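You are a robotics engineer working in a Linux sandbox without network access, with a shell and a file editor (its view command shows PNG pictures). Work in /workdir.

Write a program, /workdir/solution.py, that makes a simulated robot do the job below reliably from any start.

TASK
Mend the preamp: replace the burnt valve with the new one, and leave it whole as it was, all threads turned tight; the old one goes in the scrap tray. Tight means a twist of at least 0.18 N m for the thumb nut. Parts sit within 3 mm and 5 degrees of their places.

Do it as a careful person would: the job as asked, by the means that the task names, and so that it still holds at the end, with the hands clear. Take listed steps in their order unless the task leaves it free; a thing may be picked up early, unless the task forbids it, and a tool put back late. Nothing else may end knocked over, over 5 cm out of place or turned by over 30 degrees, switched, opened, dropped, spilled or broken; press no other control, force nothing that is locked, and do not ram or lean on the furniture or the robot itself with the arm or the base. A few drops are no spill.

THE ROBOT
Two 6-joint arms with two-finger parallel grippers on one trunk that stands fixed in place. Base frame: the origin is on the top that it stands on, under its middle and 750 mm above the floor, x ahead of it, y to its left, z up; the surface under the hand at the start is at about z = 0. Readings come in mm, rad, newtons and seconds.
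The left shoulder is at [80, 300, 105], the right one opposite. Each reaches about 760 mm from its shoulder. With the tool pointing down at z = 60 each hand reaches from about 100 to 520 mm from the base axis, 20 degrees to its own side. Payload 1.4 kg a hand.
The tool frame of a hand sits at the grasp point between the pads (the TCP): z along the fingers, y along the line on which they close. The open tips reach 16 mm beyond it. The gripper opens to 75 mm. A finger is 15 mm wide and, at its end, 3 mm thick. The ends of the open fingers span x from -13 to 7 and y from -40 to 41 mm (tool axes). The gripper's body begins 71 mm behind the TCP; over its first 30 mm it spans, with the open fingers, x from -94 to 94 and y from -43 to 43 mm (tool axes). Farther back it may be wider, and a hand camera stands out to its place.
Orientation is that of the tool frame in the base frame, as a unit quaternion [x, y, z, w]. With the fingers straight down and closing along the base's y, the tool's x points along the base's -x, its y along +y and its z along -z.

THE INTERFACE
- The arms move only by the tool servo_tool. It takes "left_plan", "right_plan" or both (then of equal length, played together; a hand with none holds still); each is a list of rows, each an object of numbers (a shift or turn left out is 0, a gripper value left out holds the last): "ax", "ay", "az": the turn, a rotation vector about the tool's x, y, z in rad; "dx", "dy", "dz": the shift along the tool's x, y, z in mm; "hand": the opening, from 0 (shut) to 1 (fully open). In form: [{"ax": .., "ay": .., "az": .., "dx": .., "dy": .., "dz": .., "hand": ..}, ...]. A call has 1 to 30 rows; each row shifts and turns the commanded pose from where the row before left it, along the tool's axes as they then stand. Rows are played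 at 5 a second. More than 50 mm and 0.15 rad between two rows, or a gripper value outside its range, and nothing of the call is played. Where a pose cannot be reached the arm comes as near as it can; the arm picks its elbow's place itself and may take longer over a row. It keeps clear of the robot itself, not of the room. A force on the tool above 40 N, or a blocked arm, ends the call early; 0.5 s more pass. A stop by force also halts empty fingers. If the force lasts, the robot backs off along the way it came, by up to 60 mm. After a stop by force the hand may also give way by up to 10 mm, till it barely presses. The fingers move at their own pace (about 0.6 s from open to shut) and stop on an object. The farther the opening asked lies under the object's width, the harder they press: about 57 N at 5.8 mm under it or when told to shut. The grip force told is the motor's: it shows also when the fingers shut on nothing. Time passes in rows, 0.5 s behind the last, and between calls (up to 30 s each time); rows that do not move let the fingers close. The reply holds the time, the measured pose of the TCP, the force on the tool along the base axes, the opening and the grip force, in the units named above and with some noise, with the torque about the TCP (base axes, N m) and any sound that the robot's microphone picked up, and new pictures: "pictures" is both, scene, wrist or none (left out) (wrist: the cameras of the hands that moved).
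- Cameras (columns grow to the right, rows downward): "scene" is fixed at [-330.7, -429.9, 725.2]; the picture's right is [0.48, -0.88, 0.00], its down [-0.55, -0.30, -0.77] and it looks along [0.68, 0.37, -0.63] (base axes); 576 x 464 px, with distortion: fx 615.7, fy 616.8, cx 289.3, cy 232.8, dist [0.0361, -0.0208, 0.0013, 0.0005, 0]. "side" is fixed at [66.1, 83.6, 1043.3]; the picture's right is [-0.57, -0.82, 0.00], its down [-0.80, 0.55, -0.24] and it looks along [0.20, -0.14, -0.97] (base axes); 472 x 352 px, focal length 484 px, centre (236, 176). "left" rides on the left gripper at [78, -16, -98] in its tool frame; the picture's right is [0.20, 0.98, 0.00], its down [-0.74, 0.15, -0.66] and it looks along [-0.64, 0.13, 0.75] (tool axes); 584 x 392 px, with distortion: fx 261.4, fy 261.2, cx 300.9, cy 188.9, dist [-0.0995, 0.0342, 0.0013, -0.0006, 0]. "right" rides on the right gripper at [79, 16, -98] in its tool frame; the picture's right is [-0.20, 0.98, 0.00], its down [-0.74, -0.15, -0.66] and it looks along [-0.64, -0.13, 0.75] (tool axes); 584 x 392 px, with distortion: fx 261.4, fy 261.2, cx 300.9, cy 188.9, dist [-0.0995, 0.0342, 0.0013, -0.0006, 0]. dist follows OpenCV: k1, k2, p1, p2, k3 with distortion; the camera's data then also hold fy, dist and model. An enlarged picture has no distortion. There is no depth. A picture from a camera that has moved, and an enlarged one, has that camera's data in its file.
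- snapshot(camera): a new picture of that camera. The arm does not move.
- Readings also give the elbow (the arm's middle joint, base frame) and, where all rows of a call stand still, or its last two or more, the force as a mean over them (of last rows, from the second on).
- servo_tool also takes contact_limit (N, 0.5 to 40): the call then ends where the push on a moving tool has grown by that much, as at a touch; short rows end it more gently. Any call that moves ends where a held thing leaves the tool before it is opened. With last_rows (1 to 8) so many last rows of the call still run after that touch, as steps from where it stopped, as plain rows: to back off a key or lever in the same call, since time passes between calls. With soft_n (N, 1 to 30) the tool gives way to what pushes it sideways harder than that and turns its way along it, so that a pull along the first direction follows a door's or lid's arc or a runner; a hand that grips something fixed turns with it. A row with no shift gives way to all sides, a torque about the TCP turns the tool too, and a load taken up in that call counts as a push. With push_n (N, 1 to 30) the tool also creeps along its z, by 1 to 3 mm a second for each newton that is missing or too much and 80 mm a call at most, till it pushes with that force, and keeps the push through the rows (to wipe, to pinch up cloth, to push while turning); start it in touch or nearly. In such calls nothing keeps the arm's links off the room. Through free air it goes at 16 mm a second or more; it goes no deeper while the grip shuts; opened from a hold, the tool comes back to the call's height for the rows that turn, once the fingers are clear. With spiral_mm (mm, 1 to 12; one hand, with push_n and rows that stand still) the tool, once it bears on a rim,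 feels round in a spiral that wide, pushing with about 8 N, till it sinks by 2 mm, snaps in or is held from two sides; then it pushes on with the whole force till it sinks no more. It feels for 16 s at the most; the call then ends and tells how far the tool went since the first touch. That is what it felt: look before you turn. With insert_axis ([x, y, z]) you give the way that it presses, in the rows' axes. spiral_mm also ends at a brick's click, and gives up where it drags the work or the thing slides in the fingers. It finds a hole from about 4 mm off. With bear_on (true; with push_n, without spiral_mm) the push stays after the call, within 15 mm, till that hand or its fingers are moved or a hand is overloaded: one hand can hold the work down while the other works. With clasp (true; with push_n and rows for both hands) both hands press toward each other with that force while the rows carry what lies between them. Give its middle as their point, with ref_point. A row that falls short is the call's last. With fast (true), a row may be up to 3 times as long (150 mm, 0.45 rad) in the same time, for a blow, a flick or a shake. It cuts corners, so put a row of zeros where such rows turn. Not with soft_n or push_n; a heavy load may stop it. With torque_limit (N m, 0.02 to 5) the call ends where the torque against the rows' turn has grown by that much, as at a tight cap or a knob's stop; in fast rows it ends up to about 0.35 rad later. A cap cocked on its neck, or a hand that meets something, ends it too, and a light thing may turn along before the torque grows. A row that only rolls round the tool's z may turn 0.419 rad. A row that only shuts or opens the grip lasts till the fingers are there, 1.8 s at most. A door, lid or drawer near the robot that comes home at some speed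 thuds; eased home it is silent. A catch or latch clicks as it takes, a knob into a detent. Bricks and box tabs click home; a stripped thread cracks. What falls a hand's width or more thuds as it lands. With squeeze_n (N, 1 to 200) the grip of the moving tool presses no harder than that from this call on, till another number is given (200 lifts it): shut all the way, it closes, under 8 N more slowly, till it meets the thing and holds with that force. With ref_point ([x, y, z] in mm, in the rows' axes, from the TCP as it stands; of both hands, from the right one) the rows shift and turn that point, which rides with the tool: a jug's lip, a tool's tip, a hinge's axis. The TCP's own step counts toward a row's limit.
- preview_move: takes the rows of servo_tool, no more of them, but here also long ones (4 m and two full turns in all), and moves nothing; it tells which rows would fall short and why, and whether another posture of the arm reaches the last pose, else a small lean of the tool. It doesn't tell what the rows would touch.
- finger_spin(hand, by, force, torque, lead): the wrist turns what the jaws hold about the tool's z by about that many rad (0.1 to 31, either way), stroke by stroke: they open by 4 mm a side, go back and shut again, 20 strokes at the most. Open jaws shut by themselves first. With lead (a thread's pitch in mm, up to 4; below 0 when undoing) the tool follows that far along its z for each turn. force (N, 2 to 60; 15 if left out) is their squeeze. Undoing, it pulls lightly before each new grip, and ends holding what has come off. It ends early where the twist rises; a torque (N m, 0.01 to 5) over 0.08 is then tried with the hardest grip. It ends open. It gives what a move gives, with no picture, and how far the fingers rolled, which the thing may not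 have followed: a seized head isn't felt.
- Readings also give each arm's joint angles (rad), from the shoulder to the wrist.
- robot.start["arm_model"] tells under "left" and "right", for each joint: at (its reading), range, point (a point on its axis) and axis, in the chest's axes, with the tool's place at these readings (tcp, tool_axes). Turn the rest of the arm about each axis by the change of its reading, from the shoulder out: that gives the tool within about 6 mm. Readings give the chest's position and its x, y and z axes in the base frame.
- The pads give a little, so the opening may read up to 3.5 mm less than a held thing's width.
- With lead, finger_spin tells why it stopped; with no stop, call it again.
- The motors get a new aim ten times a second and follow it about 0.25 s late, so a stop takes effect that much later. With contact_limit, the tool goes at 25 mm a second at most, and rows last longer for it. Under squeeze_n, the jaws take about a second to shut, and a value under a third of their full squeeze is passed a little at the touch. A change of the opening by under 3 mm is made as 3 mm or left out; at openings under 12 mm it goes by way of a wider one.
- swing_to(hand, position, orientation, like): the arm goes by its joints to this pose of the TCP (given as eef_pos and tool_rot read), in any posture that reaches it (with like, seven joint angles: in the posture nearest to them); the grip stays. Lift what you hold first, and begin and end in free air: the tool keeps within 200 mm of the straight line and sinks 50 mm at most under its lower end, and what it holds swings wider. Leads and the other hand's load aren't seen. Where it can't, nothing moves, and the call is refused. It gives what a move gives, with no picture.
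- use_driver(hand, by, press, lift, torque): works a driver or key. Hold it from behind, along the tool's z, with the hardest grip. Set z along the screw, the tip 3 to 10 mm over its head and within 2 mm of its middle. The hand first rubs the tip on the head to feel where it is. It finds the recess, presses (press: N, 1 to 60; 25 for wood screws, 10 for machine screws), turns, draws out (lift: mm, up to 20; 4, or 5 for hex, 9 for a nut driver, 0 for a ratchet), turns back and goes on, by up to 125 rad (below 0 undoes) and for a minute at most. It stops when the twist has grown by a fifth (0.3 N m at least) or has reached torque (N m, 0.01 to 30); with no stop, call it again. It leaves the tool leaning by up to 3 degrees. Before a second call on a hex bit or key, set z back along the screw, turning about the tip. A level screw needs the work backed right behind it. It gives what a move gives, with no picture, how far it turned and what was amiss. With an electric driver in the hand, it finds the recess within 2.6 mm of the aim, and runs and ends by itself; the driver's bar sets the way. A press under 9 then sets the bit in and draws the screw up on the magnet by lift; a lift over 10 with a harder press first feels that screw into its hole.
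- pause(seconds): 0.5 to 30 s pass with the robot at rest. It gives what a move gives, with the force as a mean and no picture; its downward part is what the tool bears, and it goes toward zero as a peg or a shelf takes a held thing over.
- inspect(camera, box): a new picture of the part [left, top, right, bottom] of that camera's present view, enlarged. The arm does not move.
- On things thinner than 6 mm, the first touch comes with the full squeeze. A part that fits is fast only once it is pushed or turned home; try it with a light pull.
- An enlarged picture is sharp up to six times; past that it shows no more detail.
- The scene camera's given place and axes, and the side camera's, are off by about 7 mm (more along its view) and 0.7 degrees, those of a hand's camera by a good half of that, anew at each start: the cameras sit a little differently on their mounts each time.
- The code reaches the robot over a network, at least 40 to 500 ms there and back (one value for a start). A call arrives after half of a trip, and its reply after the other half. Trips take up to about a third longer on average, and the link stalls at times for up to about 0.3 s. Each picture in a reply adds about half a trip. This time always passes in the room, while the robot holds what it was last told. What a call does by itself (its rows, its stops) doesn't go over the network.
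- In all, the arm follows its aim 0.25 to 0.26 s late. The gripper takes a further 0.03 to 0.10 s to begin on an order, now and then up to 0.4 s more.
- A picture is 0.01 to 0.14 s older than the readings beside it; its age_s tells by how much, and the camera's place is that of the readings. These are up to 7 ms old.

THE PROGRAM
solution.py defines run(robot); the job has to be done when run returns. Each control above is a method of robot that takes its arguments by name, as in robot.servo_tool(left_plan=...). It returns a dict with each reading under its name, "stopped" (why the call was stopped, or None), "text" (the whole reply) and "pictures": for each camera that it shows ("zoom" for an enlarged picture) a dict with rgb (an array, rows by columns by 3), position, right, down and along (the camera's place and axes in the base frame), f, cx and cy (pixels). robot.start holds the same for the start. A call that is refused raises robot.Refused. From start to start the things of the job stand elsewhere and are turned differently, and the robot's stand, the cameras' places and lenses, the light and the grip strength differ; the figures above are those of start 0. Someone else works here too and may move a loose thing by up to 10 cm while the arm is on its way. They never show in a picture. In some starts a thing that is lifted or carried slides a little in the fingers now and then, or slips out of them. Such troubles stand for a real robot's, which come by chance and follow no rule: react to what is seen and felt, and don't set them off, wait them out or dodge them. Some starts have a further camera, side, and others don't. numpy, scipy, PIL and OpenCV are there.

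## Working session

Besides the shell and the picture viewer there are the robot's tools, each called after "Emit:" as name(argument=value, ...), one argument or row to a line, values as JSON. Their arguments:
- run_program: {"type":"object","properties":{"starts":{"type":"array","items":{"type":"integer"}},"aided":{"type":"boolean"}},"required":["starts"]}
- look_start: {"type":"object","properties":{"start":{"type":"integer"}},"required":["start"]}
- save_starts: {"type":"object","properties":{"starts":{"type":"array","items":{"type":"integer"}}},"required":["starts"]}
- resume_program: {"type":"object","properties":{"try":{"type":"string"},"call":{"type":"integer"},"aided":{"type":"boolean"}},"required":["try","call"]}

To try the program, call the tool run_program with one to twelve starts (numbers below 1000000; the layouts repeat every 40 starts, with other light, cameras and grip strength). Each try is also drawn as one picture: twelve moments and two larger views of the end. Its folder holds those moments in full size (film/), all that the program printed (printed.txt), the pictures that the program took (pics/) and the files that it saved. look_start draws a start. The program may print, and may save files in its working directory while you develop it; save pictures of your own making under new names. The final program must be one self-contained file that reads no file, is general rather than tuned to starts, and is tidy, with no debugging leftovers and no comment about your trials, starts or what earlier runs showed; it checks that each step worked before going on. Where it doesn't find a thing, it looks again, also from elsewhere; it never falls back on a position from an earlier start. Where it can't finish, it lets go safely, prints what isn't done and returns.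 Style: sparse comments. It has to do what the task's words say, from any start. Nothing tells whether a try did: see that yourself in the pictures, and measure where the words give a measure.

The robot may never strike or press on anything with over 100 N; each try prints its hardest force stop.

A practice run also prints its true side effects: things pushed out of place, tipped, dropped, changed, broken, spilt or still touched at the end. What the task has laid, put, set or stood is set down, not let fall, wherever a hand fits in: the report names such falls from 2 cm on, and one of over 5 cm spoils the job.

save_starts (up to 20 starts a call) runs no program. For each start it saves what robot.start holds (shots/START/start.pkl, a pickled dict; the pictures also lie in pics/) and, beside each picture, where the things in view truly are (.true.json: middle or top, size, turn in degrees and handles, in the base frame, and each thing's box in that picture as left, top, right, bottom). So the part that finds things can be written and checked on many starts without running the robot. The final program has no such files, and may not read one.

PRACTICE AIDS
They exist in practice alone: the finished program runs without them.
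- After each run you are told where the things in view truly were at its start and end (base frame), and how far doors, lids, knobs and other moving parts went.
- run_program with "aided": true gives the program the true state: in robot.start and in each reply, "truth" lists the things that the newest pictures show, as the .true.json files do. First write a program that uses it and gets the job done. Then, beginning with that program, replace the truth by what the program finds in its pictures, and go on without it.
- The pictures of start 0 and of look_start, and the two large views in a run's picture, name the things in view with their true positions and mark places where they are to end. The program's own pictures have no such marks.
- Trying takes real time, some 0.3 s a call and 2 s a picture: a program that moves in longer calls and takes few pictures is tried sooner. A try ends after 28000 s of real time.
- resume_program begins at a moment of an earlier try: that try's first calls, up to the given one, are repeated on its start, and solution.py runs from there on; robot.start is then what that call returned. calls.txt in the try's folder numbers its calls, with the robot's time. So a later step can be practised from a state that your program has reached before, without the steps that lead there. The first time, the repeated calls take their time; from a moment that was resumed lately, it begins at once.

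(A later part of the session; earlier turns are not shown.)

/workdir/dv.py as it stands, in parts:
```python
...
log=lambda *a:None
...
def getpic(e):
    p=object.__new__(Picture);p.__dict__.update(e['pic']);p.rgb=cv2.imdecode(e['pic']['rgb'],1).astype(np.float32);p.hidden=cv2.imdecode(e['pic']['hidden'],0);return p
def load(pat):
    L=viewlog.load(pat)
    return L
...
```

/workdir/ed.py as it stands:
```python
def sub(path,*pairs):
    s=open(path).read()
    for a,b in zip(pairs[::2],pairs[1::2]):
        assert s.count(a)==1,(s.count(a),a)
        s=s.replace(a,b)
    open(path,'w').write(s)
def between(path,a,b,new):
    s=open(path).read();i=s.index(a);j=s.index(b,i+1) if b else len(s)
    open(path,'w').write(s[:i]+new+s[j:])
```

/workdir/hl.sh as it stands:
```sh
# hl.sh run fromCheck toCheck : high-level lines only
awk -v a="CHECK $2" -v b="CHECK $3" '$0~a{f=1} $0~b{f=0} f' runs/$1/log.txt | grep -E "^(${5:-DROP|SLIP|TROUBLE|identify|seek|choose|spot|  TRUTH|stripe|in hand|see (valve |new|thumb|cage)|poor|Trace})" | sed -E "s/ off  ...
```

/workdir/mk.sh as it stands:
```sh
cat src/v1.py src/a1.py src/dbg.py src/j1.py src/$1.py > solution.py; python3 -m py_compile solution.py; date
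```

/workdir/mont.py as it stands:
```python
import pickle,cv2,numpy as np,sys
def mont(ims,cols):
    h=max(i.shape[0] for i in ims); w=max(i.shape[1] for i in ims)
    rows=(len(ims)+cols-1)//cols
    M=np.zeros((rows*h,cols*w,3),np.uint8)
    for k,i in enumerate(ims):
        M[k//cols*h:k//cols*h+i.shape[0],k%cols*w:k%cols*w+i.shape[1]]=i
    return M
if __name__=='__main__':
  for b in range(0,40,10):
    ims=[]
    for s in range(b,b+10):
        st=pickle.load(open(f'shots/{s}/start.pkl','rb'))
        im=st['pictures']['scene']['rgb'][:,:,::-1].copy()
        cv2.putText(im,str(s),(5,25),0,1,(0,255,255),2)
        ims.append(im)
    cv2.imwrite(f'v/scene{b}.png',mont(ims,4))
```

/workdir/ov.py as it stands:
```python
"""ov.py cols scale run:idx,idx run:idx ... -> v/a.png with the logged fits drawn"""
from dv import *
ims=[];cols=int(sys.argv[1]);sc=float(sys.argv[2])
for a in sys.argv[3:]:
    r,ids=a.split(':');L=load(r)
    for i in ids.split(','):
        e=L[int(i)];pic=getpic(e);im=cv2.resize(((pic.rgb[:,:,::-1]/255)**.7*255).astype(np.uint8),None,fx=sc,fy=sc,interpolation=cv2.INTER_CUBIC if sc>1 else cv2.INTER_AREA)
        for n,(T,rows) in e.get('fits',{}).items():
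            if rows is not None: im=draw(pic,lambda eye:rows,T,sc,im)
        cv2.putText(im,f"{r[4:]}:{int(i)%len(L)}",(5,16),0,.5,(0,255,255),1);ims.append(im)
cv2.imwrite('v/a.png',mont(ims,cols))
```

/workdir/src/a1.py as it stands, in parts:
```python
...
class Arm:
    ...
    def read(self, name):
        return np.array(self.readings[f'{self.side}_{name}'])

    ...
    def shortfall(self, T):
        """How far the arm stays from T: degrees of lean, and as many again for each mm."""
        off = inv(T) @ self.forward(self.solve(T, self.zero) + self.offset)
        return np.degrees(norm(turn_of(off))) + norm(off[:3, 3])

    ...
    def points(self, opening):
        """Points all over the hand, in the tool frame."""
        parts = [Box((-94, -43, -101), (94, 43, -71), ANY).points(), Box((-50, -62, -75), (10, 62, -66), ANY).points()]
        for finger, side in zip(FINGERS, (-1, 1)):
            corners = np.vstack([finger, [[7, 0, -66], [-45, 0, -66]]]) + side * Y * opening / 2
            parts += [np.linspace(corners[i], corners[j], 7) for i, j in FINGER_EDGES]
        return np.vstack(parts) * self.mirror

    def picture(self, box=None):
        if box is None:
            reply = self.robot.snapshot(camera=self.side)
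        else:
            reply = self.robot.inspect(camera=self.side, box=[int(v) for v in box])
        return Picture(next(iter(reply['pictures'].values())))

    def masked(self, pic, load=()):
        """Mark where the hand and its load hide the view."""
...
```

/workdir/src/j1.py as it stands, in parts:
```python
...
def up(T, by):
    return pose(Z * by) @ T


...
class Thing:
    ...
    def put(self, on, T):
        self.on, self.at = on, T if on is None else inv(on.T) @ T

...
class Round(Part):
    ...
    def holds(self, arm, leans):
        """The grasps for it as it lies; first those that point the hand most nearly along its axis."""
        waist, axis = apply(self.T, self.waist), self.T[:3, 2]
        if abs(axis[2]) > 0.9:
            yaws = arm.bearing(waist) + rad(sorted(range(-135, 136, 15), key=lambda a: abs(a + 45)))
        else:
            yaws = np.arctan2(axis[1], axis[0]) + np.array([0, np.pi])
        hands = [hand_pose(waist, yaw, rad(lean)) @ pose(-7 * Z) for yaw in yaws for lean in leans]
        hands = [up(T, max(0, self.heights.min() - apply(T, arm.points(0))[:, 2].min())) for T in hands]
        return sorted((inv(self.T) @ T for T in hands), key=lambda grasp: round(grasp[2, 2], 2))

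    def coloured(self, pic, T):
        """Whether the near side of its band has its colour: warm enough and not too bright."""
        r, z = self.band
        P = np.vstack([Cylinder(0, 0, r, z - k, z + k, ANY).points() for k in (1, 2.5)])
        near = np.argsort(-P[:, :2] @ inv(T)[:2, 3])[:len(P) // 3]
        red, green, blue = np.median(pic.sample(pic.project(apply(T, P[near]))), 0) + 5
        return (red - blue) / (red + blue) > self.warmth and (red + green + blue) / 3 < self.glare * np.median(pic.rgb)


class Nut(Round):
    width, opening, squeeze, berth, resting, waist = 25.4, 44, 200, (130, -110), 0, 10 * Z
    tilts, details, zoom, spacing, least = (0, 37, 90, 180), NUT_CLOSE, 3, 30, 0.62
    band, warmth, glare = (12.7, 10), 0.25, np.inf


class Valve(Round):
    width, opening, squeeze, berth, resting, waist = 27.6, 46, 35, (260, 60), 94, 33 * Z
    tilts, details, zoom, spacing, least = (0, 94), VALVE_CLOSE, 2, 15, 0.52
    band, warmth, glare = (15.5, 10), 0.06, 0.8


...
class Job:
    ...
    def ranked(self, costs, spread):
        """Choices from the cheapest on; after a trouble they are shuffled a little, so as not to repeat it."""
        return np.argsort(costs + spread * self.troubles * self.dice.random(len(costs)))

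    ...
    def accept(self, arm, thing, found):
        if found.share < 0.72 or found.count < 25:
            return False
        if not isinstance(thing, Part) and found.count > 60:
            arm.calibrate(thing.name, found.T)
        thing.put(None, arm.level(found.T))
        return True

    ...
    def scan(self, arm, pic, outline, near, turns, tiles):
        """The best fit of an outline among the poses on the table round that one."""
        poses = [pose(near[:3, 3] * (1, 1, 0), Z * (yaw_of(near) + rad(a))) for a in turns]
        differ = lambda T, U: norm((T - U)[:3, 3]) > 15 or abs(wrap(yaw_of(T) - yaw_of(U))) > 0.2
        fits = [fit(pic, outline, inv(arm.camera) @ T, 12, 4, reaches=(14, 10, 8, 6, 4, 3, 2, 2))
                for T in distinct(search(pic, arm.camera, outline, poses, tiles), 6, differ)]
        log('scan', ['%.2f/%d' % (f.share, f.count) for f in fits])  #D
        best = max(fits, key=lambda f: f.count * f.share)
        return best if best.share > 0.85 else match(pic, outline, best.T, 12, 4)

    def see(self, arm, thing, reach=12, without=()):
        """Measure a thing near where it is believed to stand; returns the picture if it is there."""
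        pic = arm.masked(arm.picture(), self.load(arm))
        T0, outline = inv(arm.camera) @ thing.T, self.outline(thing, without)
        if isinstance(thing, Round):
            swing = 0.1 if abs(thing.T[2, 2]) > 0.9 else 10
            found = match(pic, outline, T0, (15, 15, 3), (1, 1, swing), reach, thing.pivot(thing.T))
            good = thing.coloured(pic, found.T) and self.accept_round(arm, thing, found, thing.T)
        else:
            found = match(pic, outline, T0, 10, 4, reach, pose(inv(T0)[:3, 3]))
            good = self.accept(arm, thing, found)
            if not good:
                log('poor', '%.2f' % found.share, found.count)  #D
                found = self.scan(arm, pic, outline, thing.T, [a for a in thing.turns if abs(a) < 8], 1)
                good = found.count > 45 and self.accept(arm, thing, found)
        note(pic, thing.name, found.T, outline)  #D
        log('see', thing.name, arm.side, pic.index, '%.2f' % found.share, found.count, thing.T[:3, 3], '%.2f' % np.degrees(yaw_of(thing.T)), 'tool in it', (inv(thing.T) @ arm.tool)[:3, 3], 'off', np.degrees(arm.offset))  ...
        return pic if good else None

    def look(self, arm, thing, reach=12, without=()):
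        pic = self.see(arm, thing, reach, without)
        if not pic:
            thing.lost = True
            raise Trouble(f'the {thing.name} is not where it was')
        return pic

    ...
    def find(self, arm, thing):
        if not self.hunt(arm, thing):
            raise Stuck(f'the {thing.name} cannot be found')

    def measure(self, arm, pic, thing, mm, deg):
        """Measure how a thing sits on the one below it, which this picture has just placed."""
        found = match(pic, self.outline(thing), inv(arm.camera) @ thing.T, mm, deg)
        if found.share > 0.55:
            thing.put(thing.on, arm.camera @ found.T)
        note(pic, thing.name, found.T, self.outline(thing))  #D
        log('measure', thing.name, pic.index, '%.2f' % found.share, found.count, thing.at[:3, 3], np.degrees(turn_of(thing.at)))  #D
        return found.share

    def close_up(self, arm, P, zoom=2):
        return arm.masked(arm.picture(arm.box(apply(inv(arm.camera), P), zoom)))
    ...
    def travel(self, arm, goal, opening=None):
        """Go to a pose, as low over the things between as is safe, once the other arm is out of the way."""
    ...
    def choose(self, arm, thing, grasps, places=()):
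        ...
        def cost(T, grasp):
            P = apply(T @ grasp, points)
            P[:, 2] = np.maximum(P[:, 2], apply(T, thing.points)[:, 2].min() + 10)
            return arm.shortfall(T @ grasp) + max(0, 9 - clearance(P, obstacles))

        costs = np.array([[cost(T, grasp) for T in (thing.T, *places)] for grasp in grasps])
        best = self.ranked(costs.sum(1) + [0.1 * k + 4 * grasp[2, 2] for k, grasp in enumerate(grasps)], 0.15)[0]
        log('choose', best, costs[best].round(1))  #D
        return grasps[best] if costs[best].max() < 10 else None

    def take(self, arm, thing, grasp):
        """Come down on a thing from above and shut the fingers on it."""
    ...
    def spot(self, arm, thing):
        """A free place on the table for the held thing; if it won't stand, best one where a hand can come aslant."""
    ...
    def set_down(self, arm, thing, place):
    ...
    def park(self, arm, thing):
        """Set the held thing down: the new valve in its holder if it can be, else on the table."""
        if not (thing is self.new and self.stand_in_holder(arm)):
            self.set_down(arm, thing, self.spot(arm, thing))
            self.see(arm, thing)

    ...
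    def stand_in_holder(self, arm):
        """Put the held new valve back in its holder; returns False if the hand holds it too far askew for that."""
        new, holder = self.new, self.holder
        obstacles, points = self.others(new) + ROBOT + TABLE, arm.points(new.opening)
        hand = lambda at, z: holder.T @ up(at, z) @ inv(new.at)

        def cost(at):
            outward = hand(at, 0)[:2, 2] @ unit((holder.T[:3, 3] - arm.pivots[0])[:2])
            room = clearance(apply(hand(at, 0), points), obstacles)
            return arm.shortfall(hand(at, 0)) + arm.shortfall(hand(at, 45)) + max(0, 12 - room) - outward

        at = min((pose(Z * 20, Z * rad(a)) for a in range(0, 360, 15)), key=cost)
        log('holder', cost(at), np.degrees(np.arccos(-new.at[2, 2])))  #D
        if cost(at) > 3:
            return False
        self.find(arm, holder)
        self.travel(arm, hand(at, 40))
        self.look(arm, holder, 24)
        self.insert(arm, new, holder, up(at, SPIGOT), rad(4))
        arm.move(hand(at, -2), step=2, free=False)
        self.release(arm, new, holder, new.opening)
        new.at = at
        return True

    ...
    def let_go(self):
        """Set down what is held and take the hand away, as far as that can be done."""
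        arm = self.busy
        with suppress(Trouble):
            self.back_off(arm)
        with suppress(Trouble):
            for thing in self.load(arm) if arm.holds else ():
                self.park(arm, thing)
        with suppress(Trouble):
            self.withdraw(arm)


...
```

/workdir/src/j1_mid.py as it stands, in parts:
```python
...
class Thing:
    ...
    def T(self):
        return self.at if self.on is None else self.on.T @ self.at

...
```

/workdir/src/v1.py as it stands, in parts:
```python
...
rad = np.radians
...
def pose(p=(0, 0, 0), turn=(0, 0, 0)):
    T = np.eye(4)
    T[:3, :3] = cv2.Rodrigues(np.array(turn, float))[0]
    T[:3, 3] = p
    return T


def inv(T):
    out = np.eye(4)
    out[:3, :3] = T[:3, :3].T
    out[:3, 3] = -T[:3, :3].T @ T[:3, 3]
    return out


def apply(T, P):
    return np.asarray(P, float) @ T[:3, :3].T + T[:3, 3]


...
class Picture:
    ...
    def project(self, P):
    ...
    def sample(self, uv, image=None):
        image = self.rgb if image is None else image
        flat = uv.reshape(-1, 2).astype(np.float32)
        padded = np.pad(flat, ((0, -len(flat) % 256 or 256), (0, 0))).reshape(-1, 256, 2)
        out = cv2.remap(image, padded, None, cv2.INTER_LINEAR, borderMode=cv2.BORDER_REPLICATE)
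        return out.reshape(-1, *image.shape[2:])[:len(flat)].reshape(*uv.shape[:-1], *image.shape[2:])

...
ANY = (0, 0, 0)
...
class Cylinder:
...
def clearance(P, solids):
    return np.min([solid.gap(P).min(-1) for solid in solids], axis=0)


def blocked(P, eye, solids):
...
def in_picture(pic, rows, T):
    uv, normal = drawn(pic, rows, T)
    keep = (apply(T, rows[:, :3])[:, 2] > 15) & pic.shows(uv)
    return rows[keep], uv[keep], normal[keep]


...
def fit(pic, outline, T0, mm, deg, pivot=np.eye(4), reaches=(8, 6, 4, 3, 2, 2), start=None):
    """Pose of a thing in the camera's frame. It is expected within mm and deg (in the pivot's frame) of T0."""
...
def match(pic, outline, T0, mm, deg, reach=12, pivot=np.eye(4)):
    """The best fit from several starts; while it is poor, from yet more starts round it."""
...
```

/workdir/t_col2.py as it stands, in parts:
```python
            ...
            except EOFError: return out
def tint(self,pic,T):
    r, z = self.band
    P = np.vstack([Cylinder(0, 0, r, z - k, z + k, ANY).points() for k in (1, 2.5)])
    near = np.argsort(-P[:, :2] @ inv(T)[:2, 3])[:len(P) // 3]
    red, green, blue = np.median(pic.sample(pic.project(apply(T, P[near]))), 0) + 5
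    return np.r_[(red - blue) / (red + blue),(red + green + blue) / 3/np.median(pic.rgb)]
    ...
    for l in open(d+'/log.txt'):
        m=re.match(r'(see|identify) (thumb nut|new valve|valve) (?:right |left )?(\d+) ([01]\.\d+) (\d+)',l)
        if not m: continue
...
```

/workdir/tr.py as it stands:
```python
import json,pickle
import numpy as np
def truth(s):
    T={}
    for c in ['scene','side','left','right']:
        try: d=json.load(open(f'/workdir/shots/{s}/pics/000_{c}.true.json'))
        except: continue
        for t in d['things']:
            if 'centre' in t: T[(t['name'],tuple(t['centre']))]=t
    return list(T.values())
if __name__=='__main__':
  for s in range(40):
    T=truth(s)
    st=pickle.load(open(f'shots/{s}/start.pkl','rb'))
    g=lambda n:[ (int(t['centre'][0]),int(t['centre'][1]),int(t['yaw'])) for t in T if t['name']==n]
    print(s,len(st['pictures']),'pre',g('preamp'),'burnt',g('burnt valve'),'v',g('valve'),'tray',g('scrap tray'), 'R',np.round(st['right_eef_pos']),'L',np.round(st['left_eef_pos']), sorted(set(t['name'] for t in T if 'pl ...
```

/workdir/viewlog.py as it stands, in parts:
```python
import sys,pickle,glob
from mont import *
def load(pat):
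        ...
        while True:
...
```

```bash
cd /workdir && grep -B4 "^DROP v" runs/022_start117/log.txt | sed -E 's/  +/ /g' | cut -c1-150; for s in 120 112; do echo == $s; sh hl.sh 022_start$s v end 120 'DROP|TROUBLE|seek|choose|spot|holder|in hand|see valve holder|see new|poor|align|feel|stripe|measure|  TRUTH' | sed -E "s/\('(thumb nut|burnt valve)'[^)]*\)?,? ?//g" | sed -n '/DROP/,$p' | grep -v " 0.00 0 " | head -42; done
```

```text
travel left [250. 300. 194.05] height 142 gap 16
 240 left_=3 t 479.5 rt 746 [272. 258.7 135.3] F [ 0.3 -0.7 -0.4] T [0.06 0. 0. ] w 27.8 33.5 lag [-0.3 -0.7 -0.4 0.6 -0.3 -0.5] 
 241 left_=1 squee=200 t 480.6 rt 747 [270.5 259.1 136.1] F [-0.6 -0.3 -0.9] T [ 0.01 -0.02 0.02] w 39.6 0.0 lag [-0.3 -0.5 -0.4 0.3 -0.3 -0.5] 
 242 secon=1.5 t 482.7 rt 748 [270.5 259.1 136.1] F [ 1. -0.2 0.2] T [ 0. 0. -0.02] w 39.6 0.1 lag [-0.3 -0.5 -0.4 0.3 -0.3 -0.5] 
DROP v new valve [275. 252. 95.]
== 120
DROP v new valve [252. 191. 94.]
TROUBLE Trouble('let go on purpose')
 TRUTH [('valve', [266, -82, 73], -84, 0), ('valve', [194, 177, 15], 59, 93), ('
choose 5 [0.7]
see new valve left 71 0.80 44 [214.87 170.64 14.9 ] -20.48
see new valve left 72 0.75 41 [215.09 169.34 16.04] -18.20
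in hand new valve 73 10 0.92 33 [-7.62 0.41 31.48] axis [57.09 0.93]
holder 39.3657286885013 94.7113742064118
spot new valve [255. 75.] 10.876602594830272 gap 40.16174451510593
in hand new valve 74 10 0.89 32 [-7.49 0.52 31.06] axis [57.02 1.16]
see new valve left 75 0.84 47 [285.58 81.1 15.74] 14.95
 TRUTH [('valve', [266, -82, 73], -84, 0), ('valve', [265, 76, 15], 87, 93), ('t
choose 0 [0.]
see new valve left 83 0.69 40 [285.03 76.65 11.76] 11.81
see new valve left 84 0.79 46 [285.77 77.5 15.2 ] 11.08
in hand new valve 85 10 0.84 41 [-7.06 0.06 37.47] axis [-47.08 0.25]
holder -0.4420308304225648 55.25507277350001
seek valve holder left 86 0.86 60 [364.96 191.6 -0. ] -83.70293979042606
see valve holder left 87 0.88 38 [317.16 183.75 0. ] -77.35
poor 0.72 33
see valve holder left 88 0.70 43 [317.16 183.75 0. ] -77.35
TROUBLE Trouble('the valve holder is not where it was')
 TRUTH [('valve', [266, -82, 73], -84, 0), ('valve', [297, 208, 167], 28, 5), ('
seek valve holder left 89 1.00 70 [262.88 206.62 -0. ] -82.53918795300159
holder -0.4351590981930047 55.25507277350001
seek valve holder left 90 0.93 65 [248.8 246.43 0. ] -83.16913900439893
see valve holder left 91 1.00 54 [250.7 206.27 0. ] -82.77
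see valve holder left 92 0.98 52 [252.34 206.29 -0. ] -82.73
in hand new valve 93 10 0.84 42 [-8.34 -0.17 37.8 ] axis [-46.3 -0.59]
align [ 2.12 -1.45 -3.36] [ 0.83 -1.39 0.34]
see valve holder left 94 0.96 49 [252.78 207.65 0. ] -82.57
in hand new valve 95 10 0.84 42 [-8.34 -0.16 37.81] axis [-46.1 -0.65]
align [ 1.07 -1.29 -0.54] [-0.19 -0.33 -0.06]
see valve holder left 96 0.96 50 [252.87 207.26 -0. ] -82.63
in hand new valve 97 10 0.84 41 [-8.23 -0.11 37.81] axis [-46. -0.77]
align [-0.31 -1.06 -0.67] [-0.16 -0.17 0.04]
see valve holder left 98 0.96 50 [252.42 206.44 -0. ] -82.82
in hand new valve 99 10 0.82 40 [-8.19 -0.12 37.79] axis [-45.97 -0.77]
align [ 0.06 -0.36 -0.42] [-0.29 -0.05 0.19]
feel 0 [ 0.05 -0.29 -3.38]
feel 2 [ 0.07 -0.37 -7.12]
 TRUTH [('valve', [266, -82, 73], -84, 0), ('valve', [256, 208, 42], -96, 0), ('
== 112
DROP v new valve [259. 249. 158.]
TROUBLE Trouble('let go on purpose')
 TRUTH [('valve', [308, -84, 73], -94, 0), ('valve', [228, 276, 15], -12, 95), (
choose 0 [0.]
see new valve left 73 0.74 43 [236.27 261.39 19.99] -110.20
see new valve left 74 0.67 39 [236.27 262.11 21.29] -111.68
in hand new valve 75 11 0.72 38 [-9.2 1.07 35.15] axis [-45.99 2.42]
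holder -0.457847820605695 53.4911794945673
seek valve holder left 76 0.93 65 [277.22 173.58 -0. ] -91.37456484008607
see valve holder left 77 1.00 37 [285.09 216.14 0. ] -91.99
see valve holder left 78 1.00 48 [286.07 222.16 -0. ] -91.85
in hand new valve 79 64 0.73 41 [-13.27 -0.16 33.81] axis [-51.11 1.98]
align [ 6.12 18.01 -5.68] [5.8 9.72 0.52]
see valve holder left 80 0.95 57 [285.46 222.46 0. ] -91.53
in hand new valve 81 64 0.77 53 [-12.74 -0.46 33.28] axis [-52.77 2.07]
align [-6.37 -2.39 -6.4 ] [-0.58 5.67 -0.34]
see valve holder left 82 0.85 44 [285.29 221.93 -0. ] -91.25
in hand new valve 83 10 0.79 57 [-12.51 0.25 33.81] axis [-52.93 0.24]
align [-1.32 0.27 -0.97] [ 1.62 0.48 -0.69]
see valve holder left 84 0.92 46 [286.65 223.47 -0. ] -91.37
in hand new valve 85 10 0.77 54 [-13.61 -0.34 33.26] axis [-52.77 1.63]
align [2.36 0.03 1.74] [-0.96 -0.4 0.65]
feel 0 [ 0.05 1.04 -6.65]
 TRUTH [('valve', [308, -84, 73], -94, 0), ('valve', [271, 218, 42], 136, 0), ('
see valve holder left 86 0.92 105 [284.42 222.49 -0. ] -92.04
measure new valve 87 0.71 39 [-0.58 -0.86 19.99] [-0.85 0.67 15. ]
stripe 0.3 off axis 10 -49.5
see valve holder left 88 0.94 108 [288.79 223.82 0. ] -92.36
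measure new valve 89 0.89 49 [-0.31 -0.87 19.92] [-0.73 0.25 15. ]
stripe 0.4 off axis -21 21.5
see valve holder left 90 0.95 110 [286.66 222.43 -0. ] -91.85
measure new valve 91 0.82 45 [-0.62 -1.01 19.88] [-0.78 0.37 15. ]
stripe 6 off axis -41 -146.9
choose 14 [25.3 32.5 4.7]
choose 0 [0.]
see valve holder left 92 0.87 96 [285.75 223.82 -0. ] -91.92
see valve holder left 93 0.86 88 [289.56 221.07 -0. ] -92.23
in hand new valve 94 10 0.77 34 [-0.37 0.22 40.69] axis [-0.55 0.34]
holder -0.011288077256919138 0.647481647775115
seek valve holder left 95 0.91 64 [295.72 205.92 -0. ] -92.32522671396472
see valve holder left 96 1.00 56 [300.97 214.13 0. ] -91.85
see valve holder left 97 0.98 53 [300.3 218.63 -0. ] -91.83
```

```bash
cd /workdir && sh hl.sh 022_start118 v end 120 'DROP|TROUBLE|seek|holder' | sed -n '/DROP/,$p' | head -8; python3 ov.py 3 0.9 022_start123:14,17 022_start119:58 022_start120:86,87 022_start118:$(grep "^seek valve holder" runs/022_start118/log.txt | sed -n 2p | awk '{print $5}')
```

```text
DROP v new valve [275. 185. 75.]
TROUBLE Trouble('let go on purpose')
holder 30.084004640510397 75.10766761458952
holder -0.31363020732462576 53.400174840508384
seek valve holder left 67 0.87 61 [339.67 250. -0. ] -122.23013394301026
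TROUBLE Trouble('the valve holder is not where it was')
seek valve holder left 69 0.96 44 [263.14 265.24 -0. ] -122.52918549668799
holder -0.31343714697377567 53.400174840508384
```

View /workdir/v/a.png

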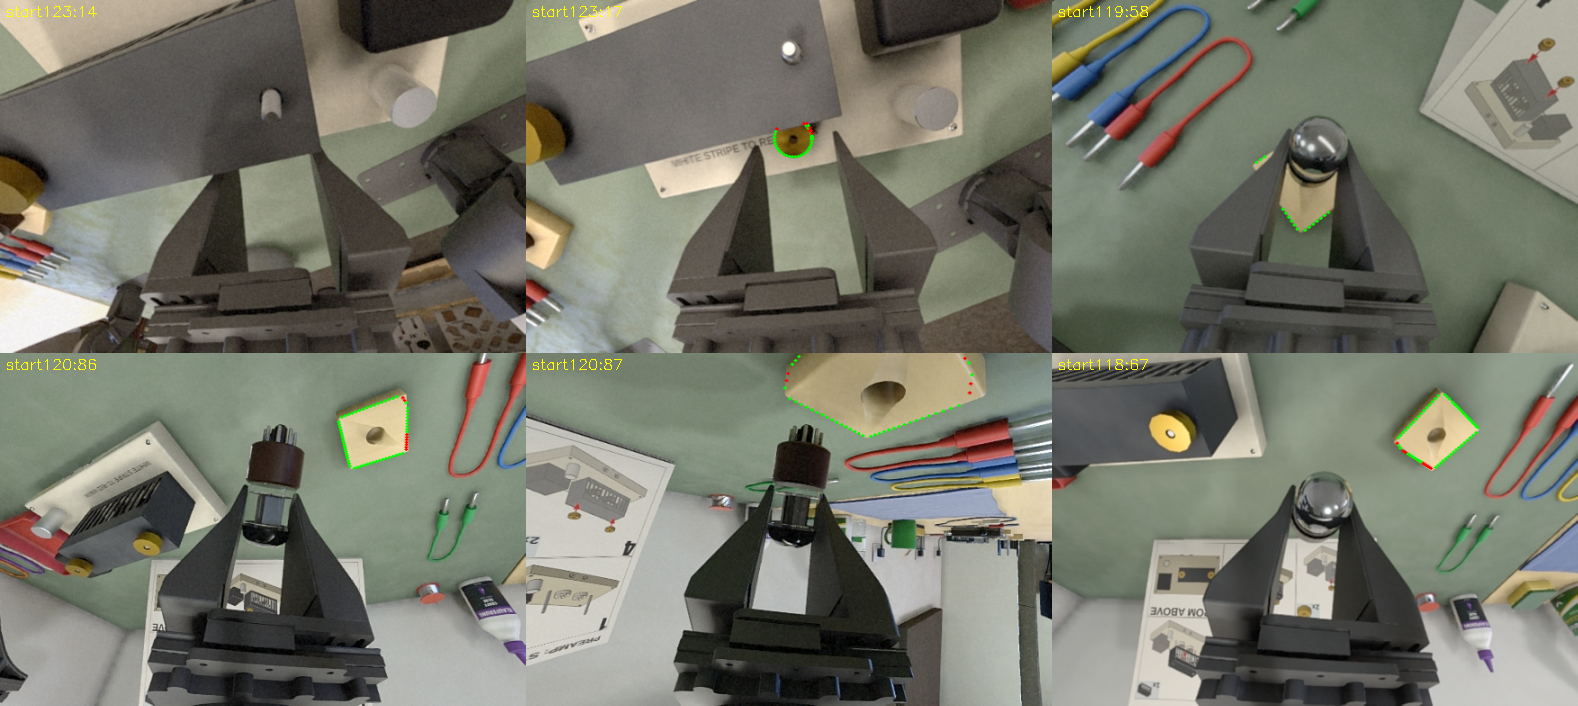

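```bash
cd /workdir && cat > t_tilt.py <<'EOF'
from dv import *
import re,collections
def fits(d):
    out={}
    with open(d+'/fits.pkl','rb') as f:
        while True:
            try: i,n,(T,r),h=pickle.load(f);out[i,n]=T
            except EOFError: return out
A=collections.defaultdict(list)
for d in sorted(glob.glob('runs/016*')+glob.glob('runs/022*')):
    L=load(d[5:]);F=fits(d);first=set()
    for l in open(d+'/log.txt'):
        m=re.match(r'(see|seek) (preamp|valve holder|scrap tray|cage) (right|left) (\d+) ([01]\.\d+) (\d+)',l)
        if not m or float(m[5])<0.72 or int(m[6])<25: continue
        e=L[int(m[4])];T=e['tool']@e['mount']@F[int(m[4]),m[2]]
        A[d[5:8],m[2],m[3],m[3] in first].append((np.degrees(np.arccos(T[2,2])),abs(T[2,3])));first.add(m[3])
for k,v in sorted(A.items()): print(k,len(v),np.percentile(v,[50,90,99,100],axis=0).T.round(1).ravel())
EOF
python3 t_tilt.py
```

```text
('016', 'cage', 'right', True) 36 [0.7 1.8 2.5 2.8 1.9 3.3 3.5 3.6]
('016', 'preamp', 'left', True) 98 [ 0.2  0.8  1.5  2.1  0.5  4.8 21.5 26.3]
('016', 'preamp', 'right', False) 12 [0.2 0.5 0.8 0.8 0.9 1.7 2.3 2.4]
('016', 'preamp', 'right', True) 635 [0.2 0.4 0.9 3.9 0.3 0.8 2.4 6.9]
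('016', 'scrap tray', 'right', True) 12 [1.3 1.5 1.9 1.9 1.5 2.4 2.7 2.7]
('016', 'valve holder', 'left', False) 12 [1.1 1.7 2.2 2.2 1.1 1.7 2.  2.1]
('016', 'valve holder', 'left', True) 36 [0.6 1.  1.5 1.6 0.6 1.1 1.3 1.4]
('022', 'preamp', 'left', True) 20 [0.6 1.3 1.4 1.5 2.5 5.2 6.6 6.9]
('022', 'preamp', 'right', False) 8 [2.  4.3 4.8 4.8 1.  5.5 6.5 6.6]
('022', 'preamp', 'right', True) 186 [ 0.1  0.4  0.8  1.1  0.3  1.   3.2 19.8]
('022', 'scrap tray', 'right', True) 8 [ 0.3  0.6  0.7  0.8  1.7  7.5 18.  19.2]
('022', 'valve holder', 'left', False) 8 [2.3 5.3 5.4 5.4 1.8 5.1 8.2 8.6]
('022', 'valve holder', 'left', True) 209 [ 1.1  4.4 13.5 14.1  0.9  8.4 32.7 40.6]
```

```bash
cd /workdir && cat > t_col3.py <<'EOF'
exec(open('t_col2.py').read().split('def tint')[0])
def tint(self,pic,T):
    r, z = self.band
    P = np.vstack([Cylinder(0, 0, r, z - k, z + k, ANY).points() for k in (1, 2.5)])
    near = np.argsort(-P[:, :2] @ inv(T)[:2, 3])[:len(P) // 3]
    c=pic.sample(pic.project(apply(T, P)))+5;w=(c[:,0]-c[:,2])/(c[:,0]+c[:,2])
    red, green, blue = np.median(c[near], 0)
    return np.r_[(red - blue) / (red + blue),np.percentile(w,[50,70]),np.percentile(c.mean(1),30)/np.median(pic.rgb)]
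A=collections.defaultdict(list)
for d in sorted(glob.glob('runs/01[69]*')+glob.glob('runs/022*')):
    L=load(d[5:]);F=fits(d)
    for l in open(d+'/log.txt'):
        m=re.match(r'(see|identify) (thumb nut|new valve|valve) (?:right |left )?(\d+) ([01]\.\d+) (\d+)',l)
        if not m: continue
        k='nut' if 'nut' in m[2] else 'valve';i=int(m[3])
        if float(m[4])<0.6 or int(m[5])<25: continue
        t=tint(Nut if k=='nut' else Valve,getpic(L[i]),F[i,m[2]]);A[d[5:8],k].append(t)
        if k=='nut' and t[0]<0.33: print(d[5:].replace('start',''),i,m[1][0],m[4],t[:3],end=' | ')
for k,v in A.items(): print('\n',k,len(v),np.percentile(v,[0,3,50,100],axis=0).T.ravel(),end='')
EOF
python3 t_col3.py
```

```text
019_112 22 i 0.78 [0.06 0.08 0.21] | 019_112 92 i 0.76 [-0.07 -0.07 -0.04] | 019_112 132 s 0.74 [0.08 0.49 0.69] | 019_112 133 s 0.86 [-0.01  0.11  0.67] | 019_112 153 i 0.76 [0.04 0.04 0.06] | 019_112 156 i 0.63 [ 0.11 -0.16  0.06] | 019_112 160 i 0.60 [0.14 0.14 0.15] | 019_112 162 i 0.62 [0.07 0.05 0.07] | 019_112 163 i 0.62 [0.02 0.02 0.07] | 019_112 176 i 0.68 [ 0.29 -0.03  0.04] | 019_112 195 i 0.60 [0.04 0.04 0.08] | 019_112 198 i 0.62 [0.08 0.07 0.08] | 019_112 199 i 0.67 [0.02 0.03 0.04] | 022_117 27 s 0.93 [0.26 0.59 0.7 ] | 022_123 17 s 0.82 [0.05 0.54 0.7 ] | 022_123 26 s 0.60 [0.05 0.52 0.71] | 022_123 29 s 0.84 [0.05 0.58 0.7 ] | 022_123 32 s 0.77 [0.05 0.51 0.72] | 022_123 33 s 0.78 [0.05 0.52 0.69] | 022_123 36 s 0.72 [0.06 0.51 0.69] | 022_123 42 s 0.72 [0.06 0.52 0.73] | 022_123 45 s 0.81 [0.05 0.55 0.72] | 
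 ('016', 'nut') 74 [0.48 0.52 0.63 0.69 0.52 0.54 0.64 0.7  0.57 0.59 0.69 0.74 0.16 0.18 0.38 0.9 ]
 ('019', 'nut') 52 [-0.07  0.01  0.6   0.79 -0.16 -0.05  0.6   0.71 -0.04  0.04  0.67  0.77  0.11  0.22  0.5   1.61]
 ('019', 'valve') 68 [-0.09  0.    0.19  0.44 -0.13 -0.03  0.12  0.44 -0.08  0.05  0.17  0.48  0.1   0.1   0.24  1.11]
 ('022', 'nut') 98 [0.05 0.05 0.62 0.78 0.04 0.24 0.6  0.72 0.44 0.48 0.66 0.77 0.2  0.24 0.5  1.64]
 ('022', 'valve') 57 [ 0.01  0.03  0.29  0.43 -0.02  0.04  0.27  0.37  0.    0.05  0.33  0.42  0.15  0.16  0.29  0.84]
```

```bash
cd /workdir && cat > edit7.py <<'EOF'
from ed import *
J='src/j1.py'
between(J,'    def coloured(','class Nut(','''    def coloured(self, pic, T):
        """Whether enough of its brass or brown band is red rather than blue."""
        r, z = self.band
        P = np.vstack([Cylinder(0, 0, r, z - k, z + k, ANY).points() for k in (1, 2.5)])
        red, _, blue = pic.sample(pic.project(apply(T, P))).T + 5
        return np.percentile((red - blue) / (red + blue), 70) > self.warmth


''')
sub(J,'band, warmth, glare = (12.7, 10), 0.25, np.inf','band, warmth = (12.7, 10), 0.35','band, warmth, glare = (15.5, 10), 0.06, 0.8','band, warmth = (15.5, 10), 0.06',
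'if found.share < 0.72 or found.count < 25:','if found.share < 0.72 or found.count < 25 or (arm.camera @ found.T)[2, 2] < np.cos(rad(8)):',
'''        fits = [fit(pic, outline, inv(arm.camera) @ T, 12, 4, reaches=(14, 10, 8, 6, 4, 3, 2, 2))
''','''        deg = (2, 2, 4) if arm.sightings else 4
        fits = [fit(pic, outline, inv(arm.camera) @ T, 12, deg, reaches=(14, 10, 8, 6, 4, 3, 2, 2))
''',
'else match(pic, outline, best.T, 12, 4)','else match(pic, outline, best.T, 12, deg)',
'''returns the picture if it is there."""
        pic = arm.masked(arm.picture(), self.load(arm))
        T0, outline = inv(arm.camera) @ thing.T, self.outline(thing, without)
''','''returns the picture unless that shows it gone."""
        pic = arm.masked(arm.picture(), self.load(arm))
        T0, outline = inv(arm.camera) @ thing.T, self.outline(thing, without)
        if len(in_picture(pic, outline(inv(T0)[:3, 3]), T0)[0]) < 32:
            log('see', thing.name, 'hidden', pic.index)  #D
            return pic
''',
'''        if found.share > 0.55:
            thing.put(thing.on, arm.camera @ found.T)
''','''        share = found.share * (found.count > 15)
        if share > 0.55:
            thing.put(thing.on, arm.camera @ found.T)
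''',
'''  #D
        return found.share
''','''  #D
        return share
''',
'''            return arm.shortfall(T @ grasp) + max(0, 9 - clearance(P, obstacles))

        costs = np.array([[cost(T, grasp) for T in (thing.T, *places)] for grasp in grasps])
        best = self.ranked(costs.sum(1) + [0.1 * k + 4 * grasp[2, 2] for k, grasp in enumerate(grasps)], 0.15)[0]
''','''            return arm.shortfall(T @ grasp) + max(0, 9 - clearance(P, obstacles))

        costs = np.array([[cost(T, grasp) for T in (thing.T, *places)] for grasp in grasps])
        eyes = (thing.T @ np.array(grasps) @ arm.mount)[:, :3, 3]
        unseen = blocked(*np.broadcast_arrays(apply(thing.T, thing.waist), eyes), obstacles) * (thing.on is None)
        askew = np.array(grasps)[:, 2, 2]
        best = self.ranked(costs.sum(1) + 3 * unseen + 4 * askew + np.linspace(0, 1.5, len(grasps)), 0.15)[0]
''',
'''        self.find(arm, holder)
        self.travel(arm, hand(at, 40))
        self.look(arm, holder, 24)
''','''        self.travel(arm, pose((hand(at, 0) @ arm.mount)[:3, 1] * (60, 60, 0)) @ hand(at, 45))
        self.look(arm, holder, 30)
        self.travel(arm, hand(at, 30))
''',
'''            for thing in self.load(arm) if arm.holds else ():
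                self.park(arm, thing)
''','''            for thing in self.load(arm) if arm.holds else ():
                self.set_down(arm, thing, self.spot(arm, thing))
''',
'''        """The grasps for it as it lies; first those that point the hand most nearly along its axis."""
''','''        """The grasps for it as it lies, with the hand leaning by these angles."""
''',
'''        hands = [up(T, max(0, self.heights.min() - apply(T, arm.points(0))[:, 2].min())) for T in hands]
        return sorted((inv(self.T) @ T for T in hands), key=lambda grasp: round(grasp[2, 2], 2))
''','''        return [inv(self.T) @ up(T, max(0, self.heights.min() - apply(T, arm.points(0))[:, 2].min())) for T in hands]
''')
EOF
python3 edit7.py; sh mk.sh e7; grep -h "^see" runs/016*/log.txt runs/022*/log.txt | sed -E 's/see (.*) (right|left) [0-9]+ ([0-9.]+) ([0-9]+) .*/\1 \2 \3 \4/' | awk '{n=$NF;s=$(NF-1); if(s>0 && n/s<45){$NF="";print $1,$2,int(n/s)}}' | sort | uniq -c | tr '\n' ';'; grep -h "^measure" runs/016*/log.txt | sed -E 's/measure (.*) [0-9]+ ([0-9.]+) ([0-9]+) \[.*/\1 \3/' | awk '$NF<24' | sort | uniq -c | tr '\n' ';'; SHOW=choose python3 fake.py 0 3 5 | tr '\n' ';' | cut -c1-700
```

```text
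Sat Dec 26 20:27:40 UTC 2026
      1 preamp right 10;      2 preamp right 32;      3 preamp right 33;      9 preamp right 34;      4 preamp right 35;     10 preamp right 36;     10 preamp right 37;      8 preamp right 38;      2 preamp right 39;      3 preamp right 40;      6 preamp right 41;      6 preamp right 42;      7 preamp right 43;      2 preamp right 44;      1 seek preamp -1;      1 seek preamp -13;      1 seek preamp -2;      1 seek preamp -3;      1 seek preamp -4;     18 seek preamp 0;      1 seek preamp 12;      9 seek scrap 0;      7 seek valve -1;      1 seek valve -13;      1 seek valve -2;      2 seek valve -3;      1 seek valve -4;      1 seek valve -8;     48 seek valve 0;      2 seek valve 1;      1 seek valve 14;      1 thumb nut 35;      1 thumb nut 36;      3 thumb nut 38;      1 thumb nut 39;      1 thumb nut 40;      2 valve holder 13;      2 valve holder 14;      3 valve holder 16;      2 valve holder 17;      1 valve holder 18;      1 valve holder 19;      3 valve holder 20;      1 valve holder 22;      1 valve holder 24;      1 valve holder 25;      1 valve holder 26;      1 valve holder 27;      2 valve holder 28;      1 valve holder 29;      3 valve holder 30;      3 valve holder 31;      1 valve holder 35;      1 valve holder 36;      2 valve holder 37;      1 valve holder 40;      1 valve holder 43;      1 new valve 5;      1 thumb nut 21;      1 thumb nut 7;      1 thumb nut 8;-- 0 [ 273. -148.] -84.0;choose 0 [0. 0. 0.];choose 0 [0. 0.];choose 2 [0. 0. 0.];choose 0 [0. 0. 0.];choose 6 [0.];choose 0 [0.];The preamp is mended.;cpu 20 s, robot 556 s;-- 3 [ 272. -189.] -111.0;choose 0 [0. 0. 0.];choose 0 [0. 0.];choose 2 [0. 0. 0.];choose 0 [0. 0. 0.];choose 0 [0.];choose 0 [0.];The preamp is mended.;cpu 21 s, robot 558 s;-- 5 [ 227. -157.]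 -87.0;choose 0 [0. 0. 0.];choose 0 [0. 0.];choose 2 [0. 0. 0.];choose 0 [0. 0. 0.];choose 0 [0.];choose 0 [0.];The preamp is mended.;cpu 21 s, robot 556 s;
```

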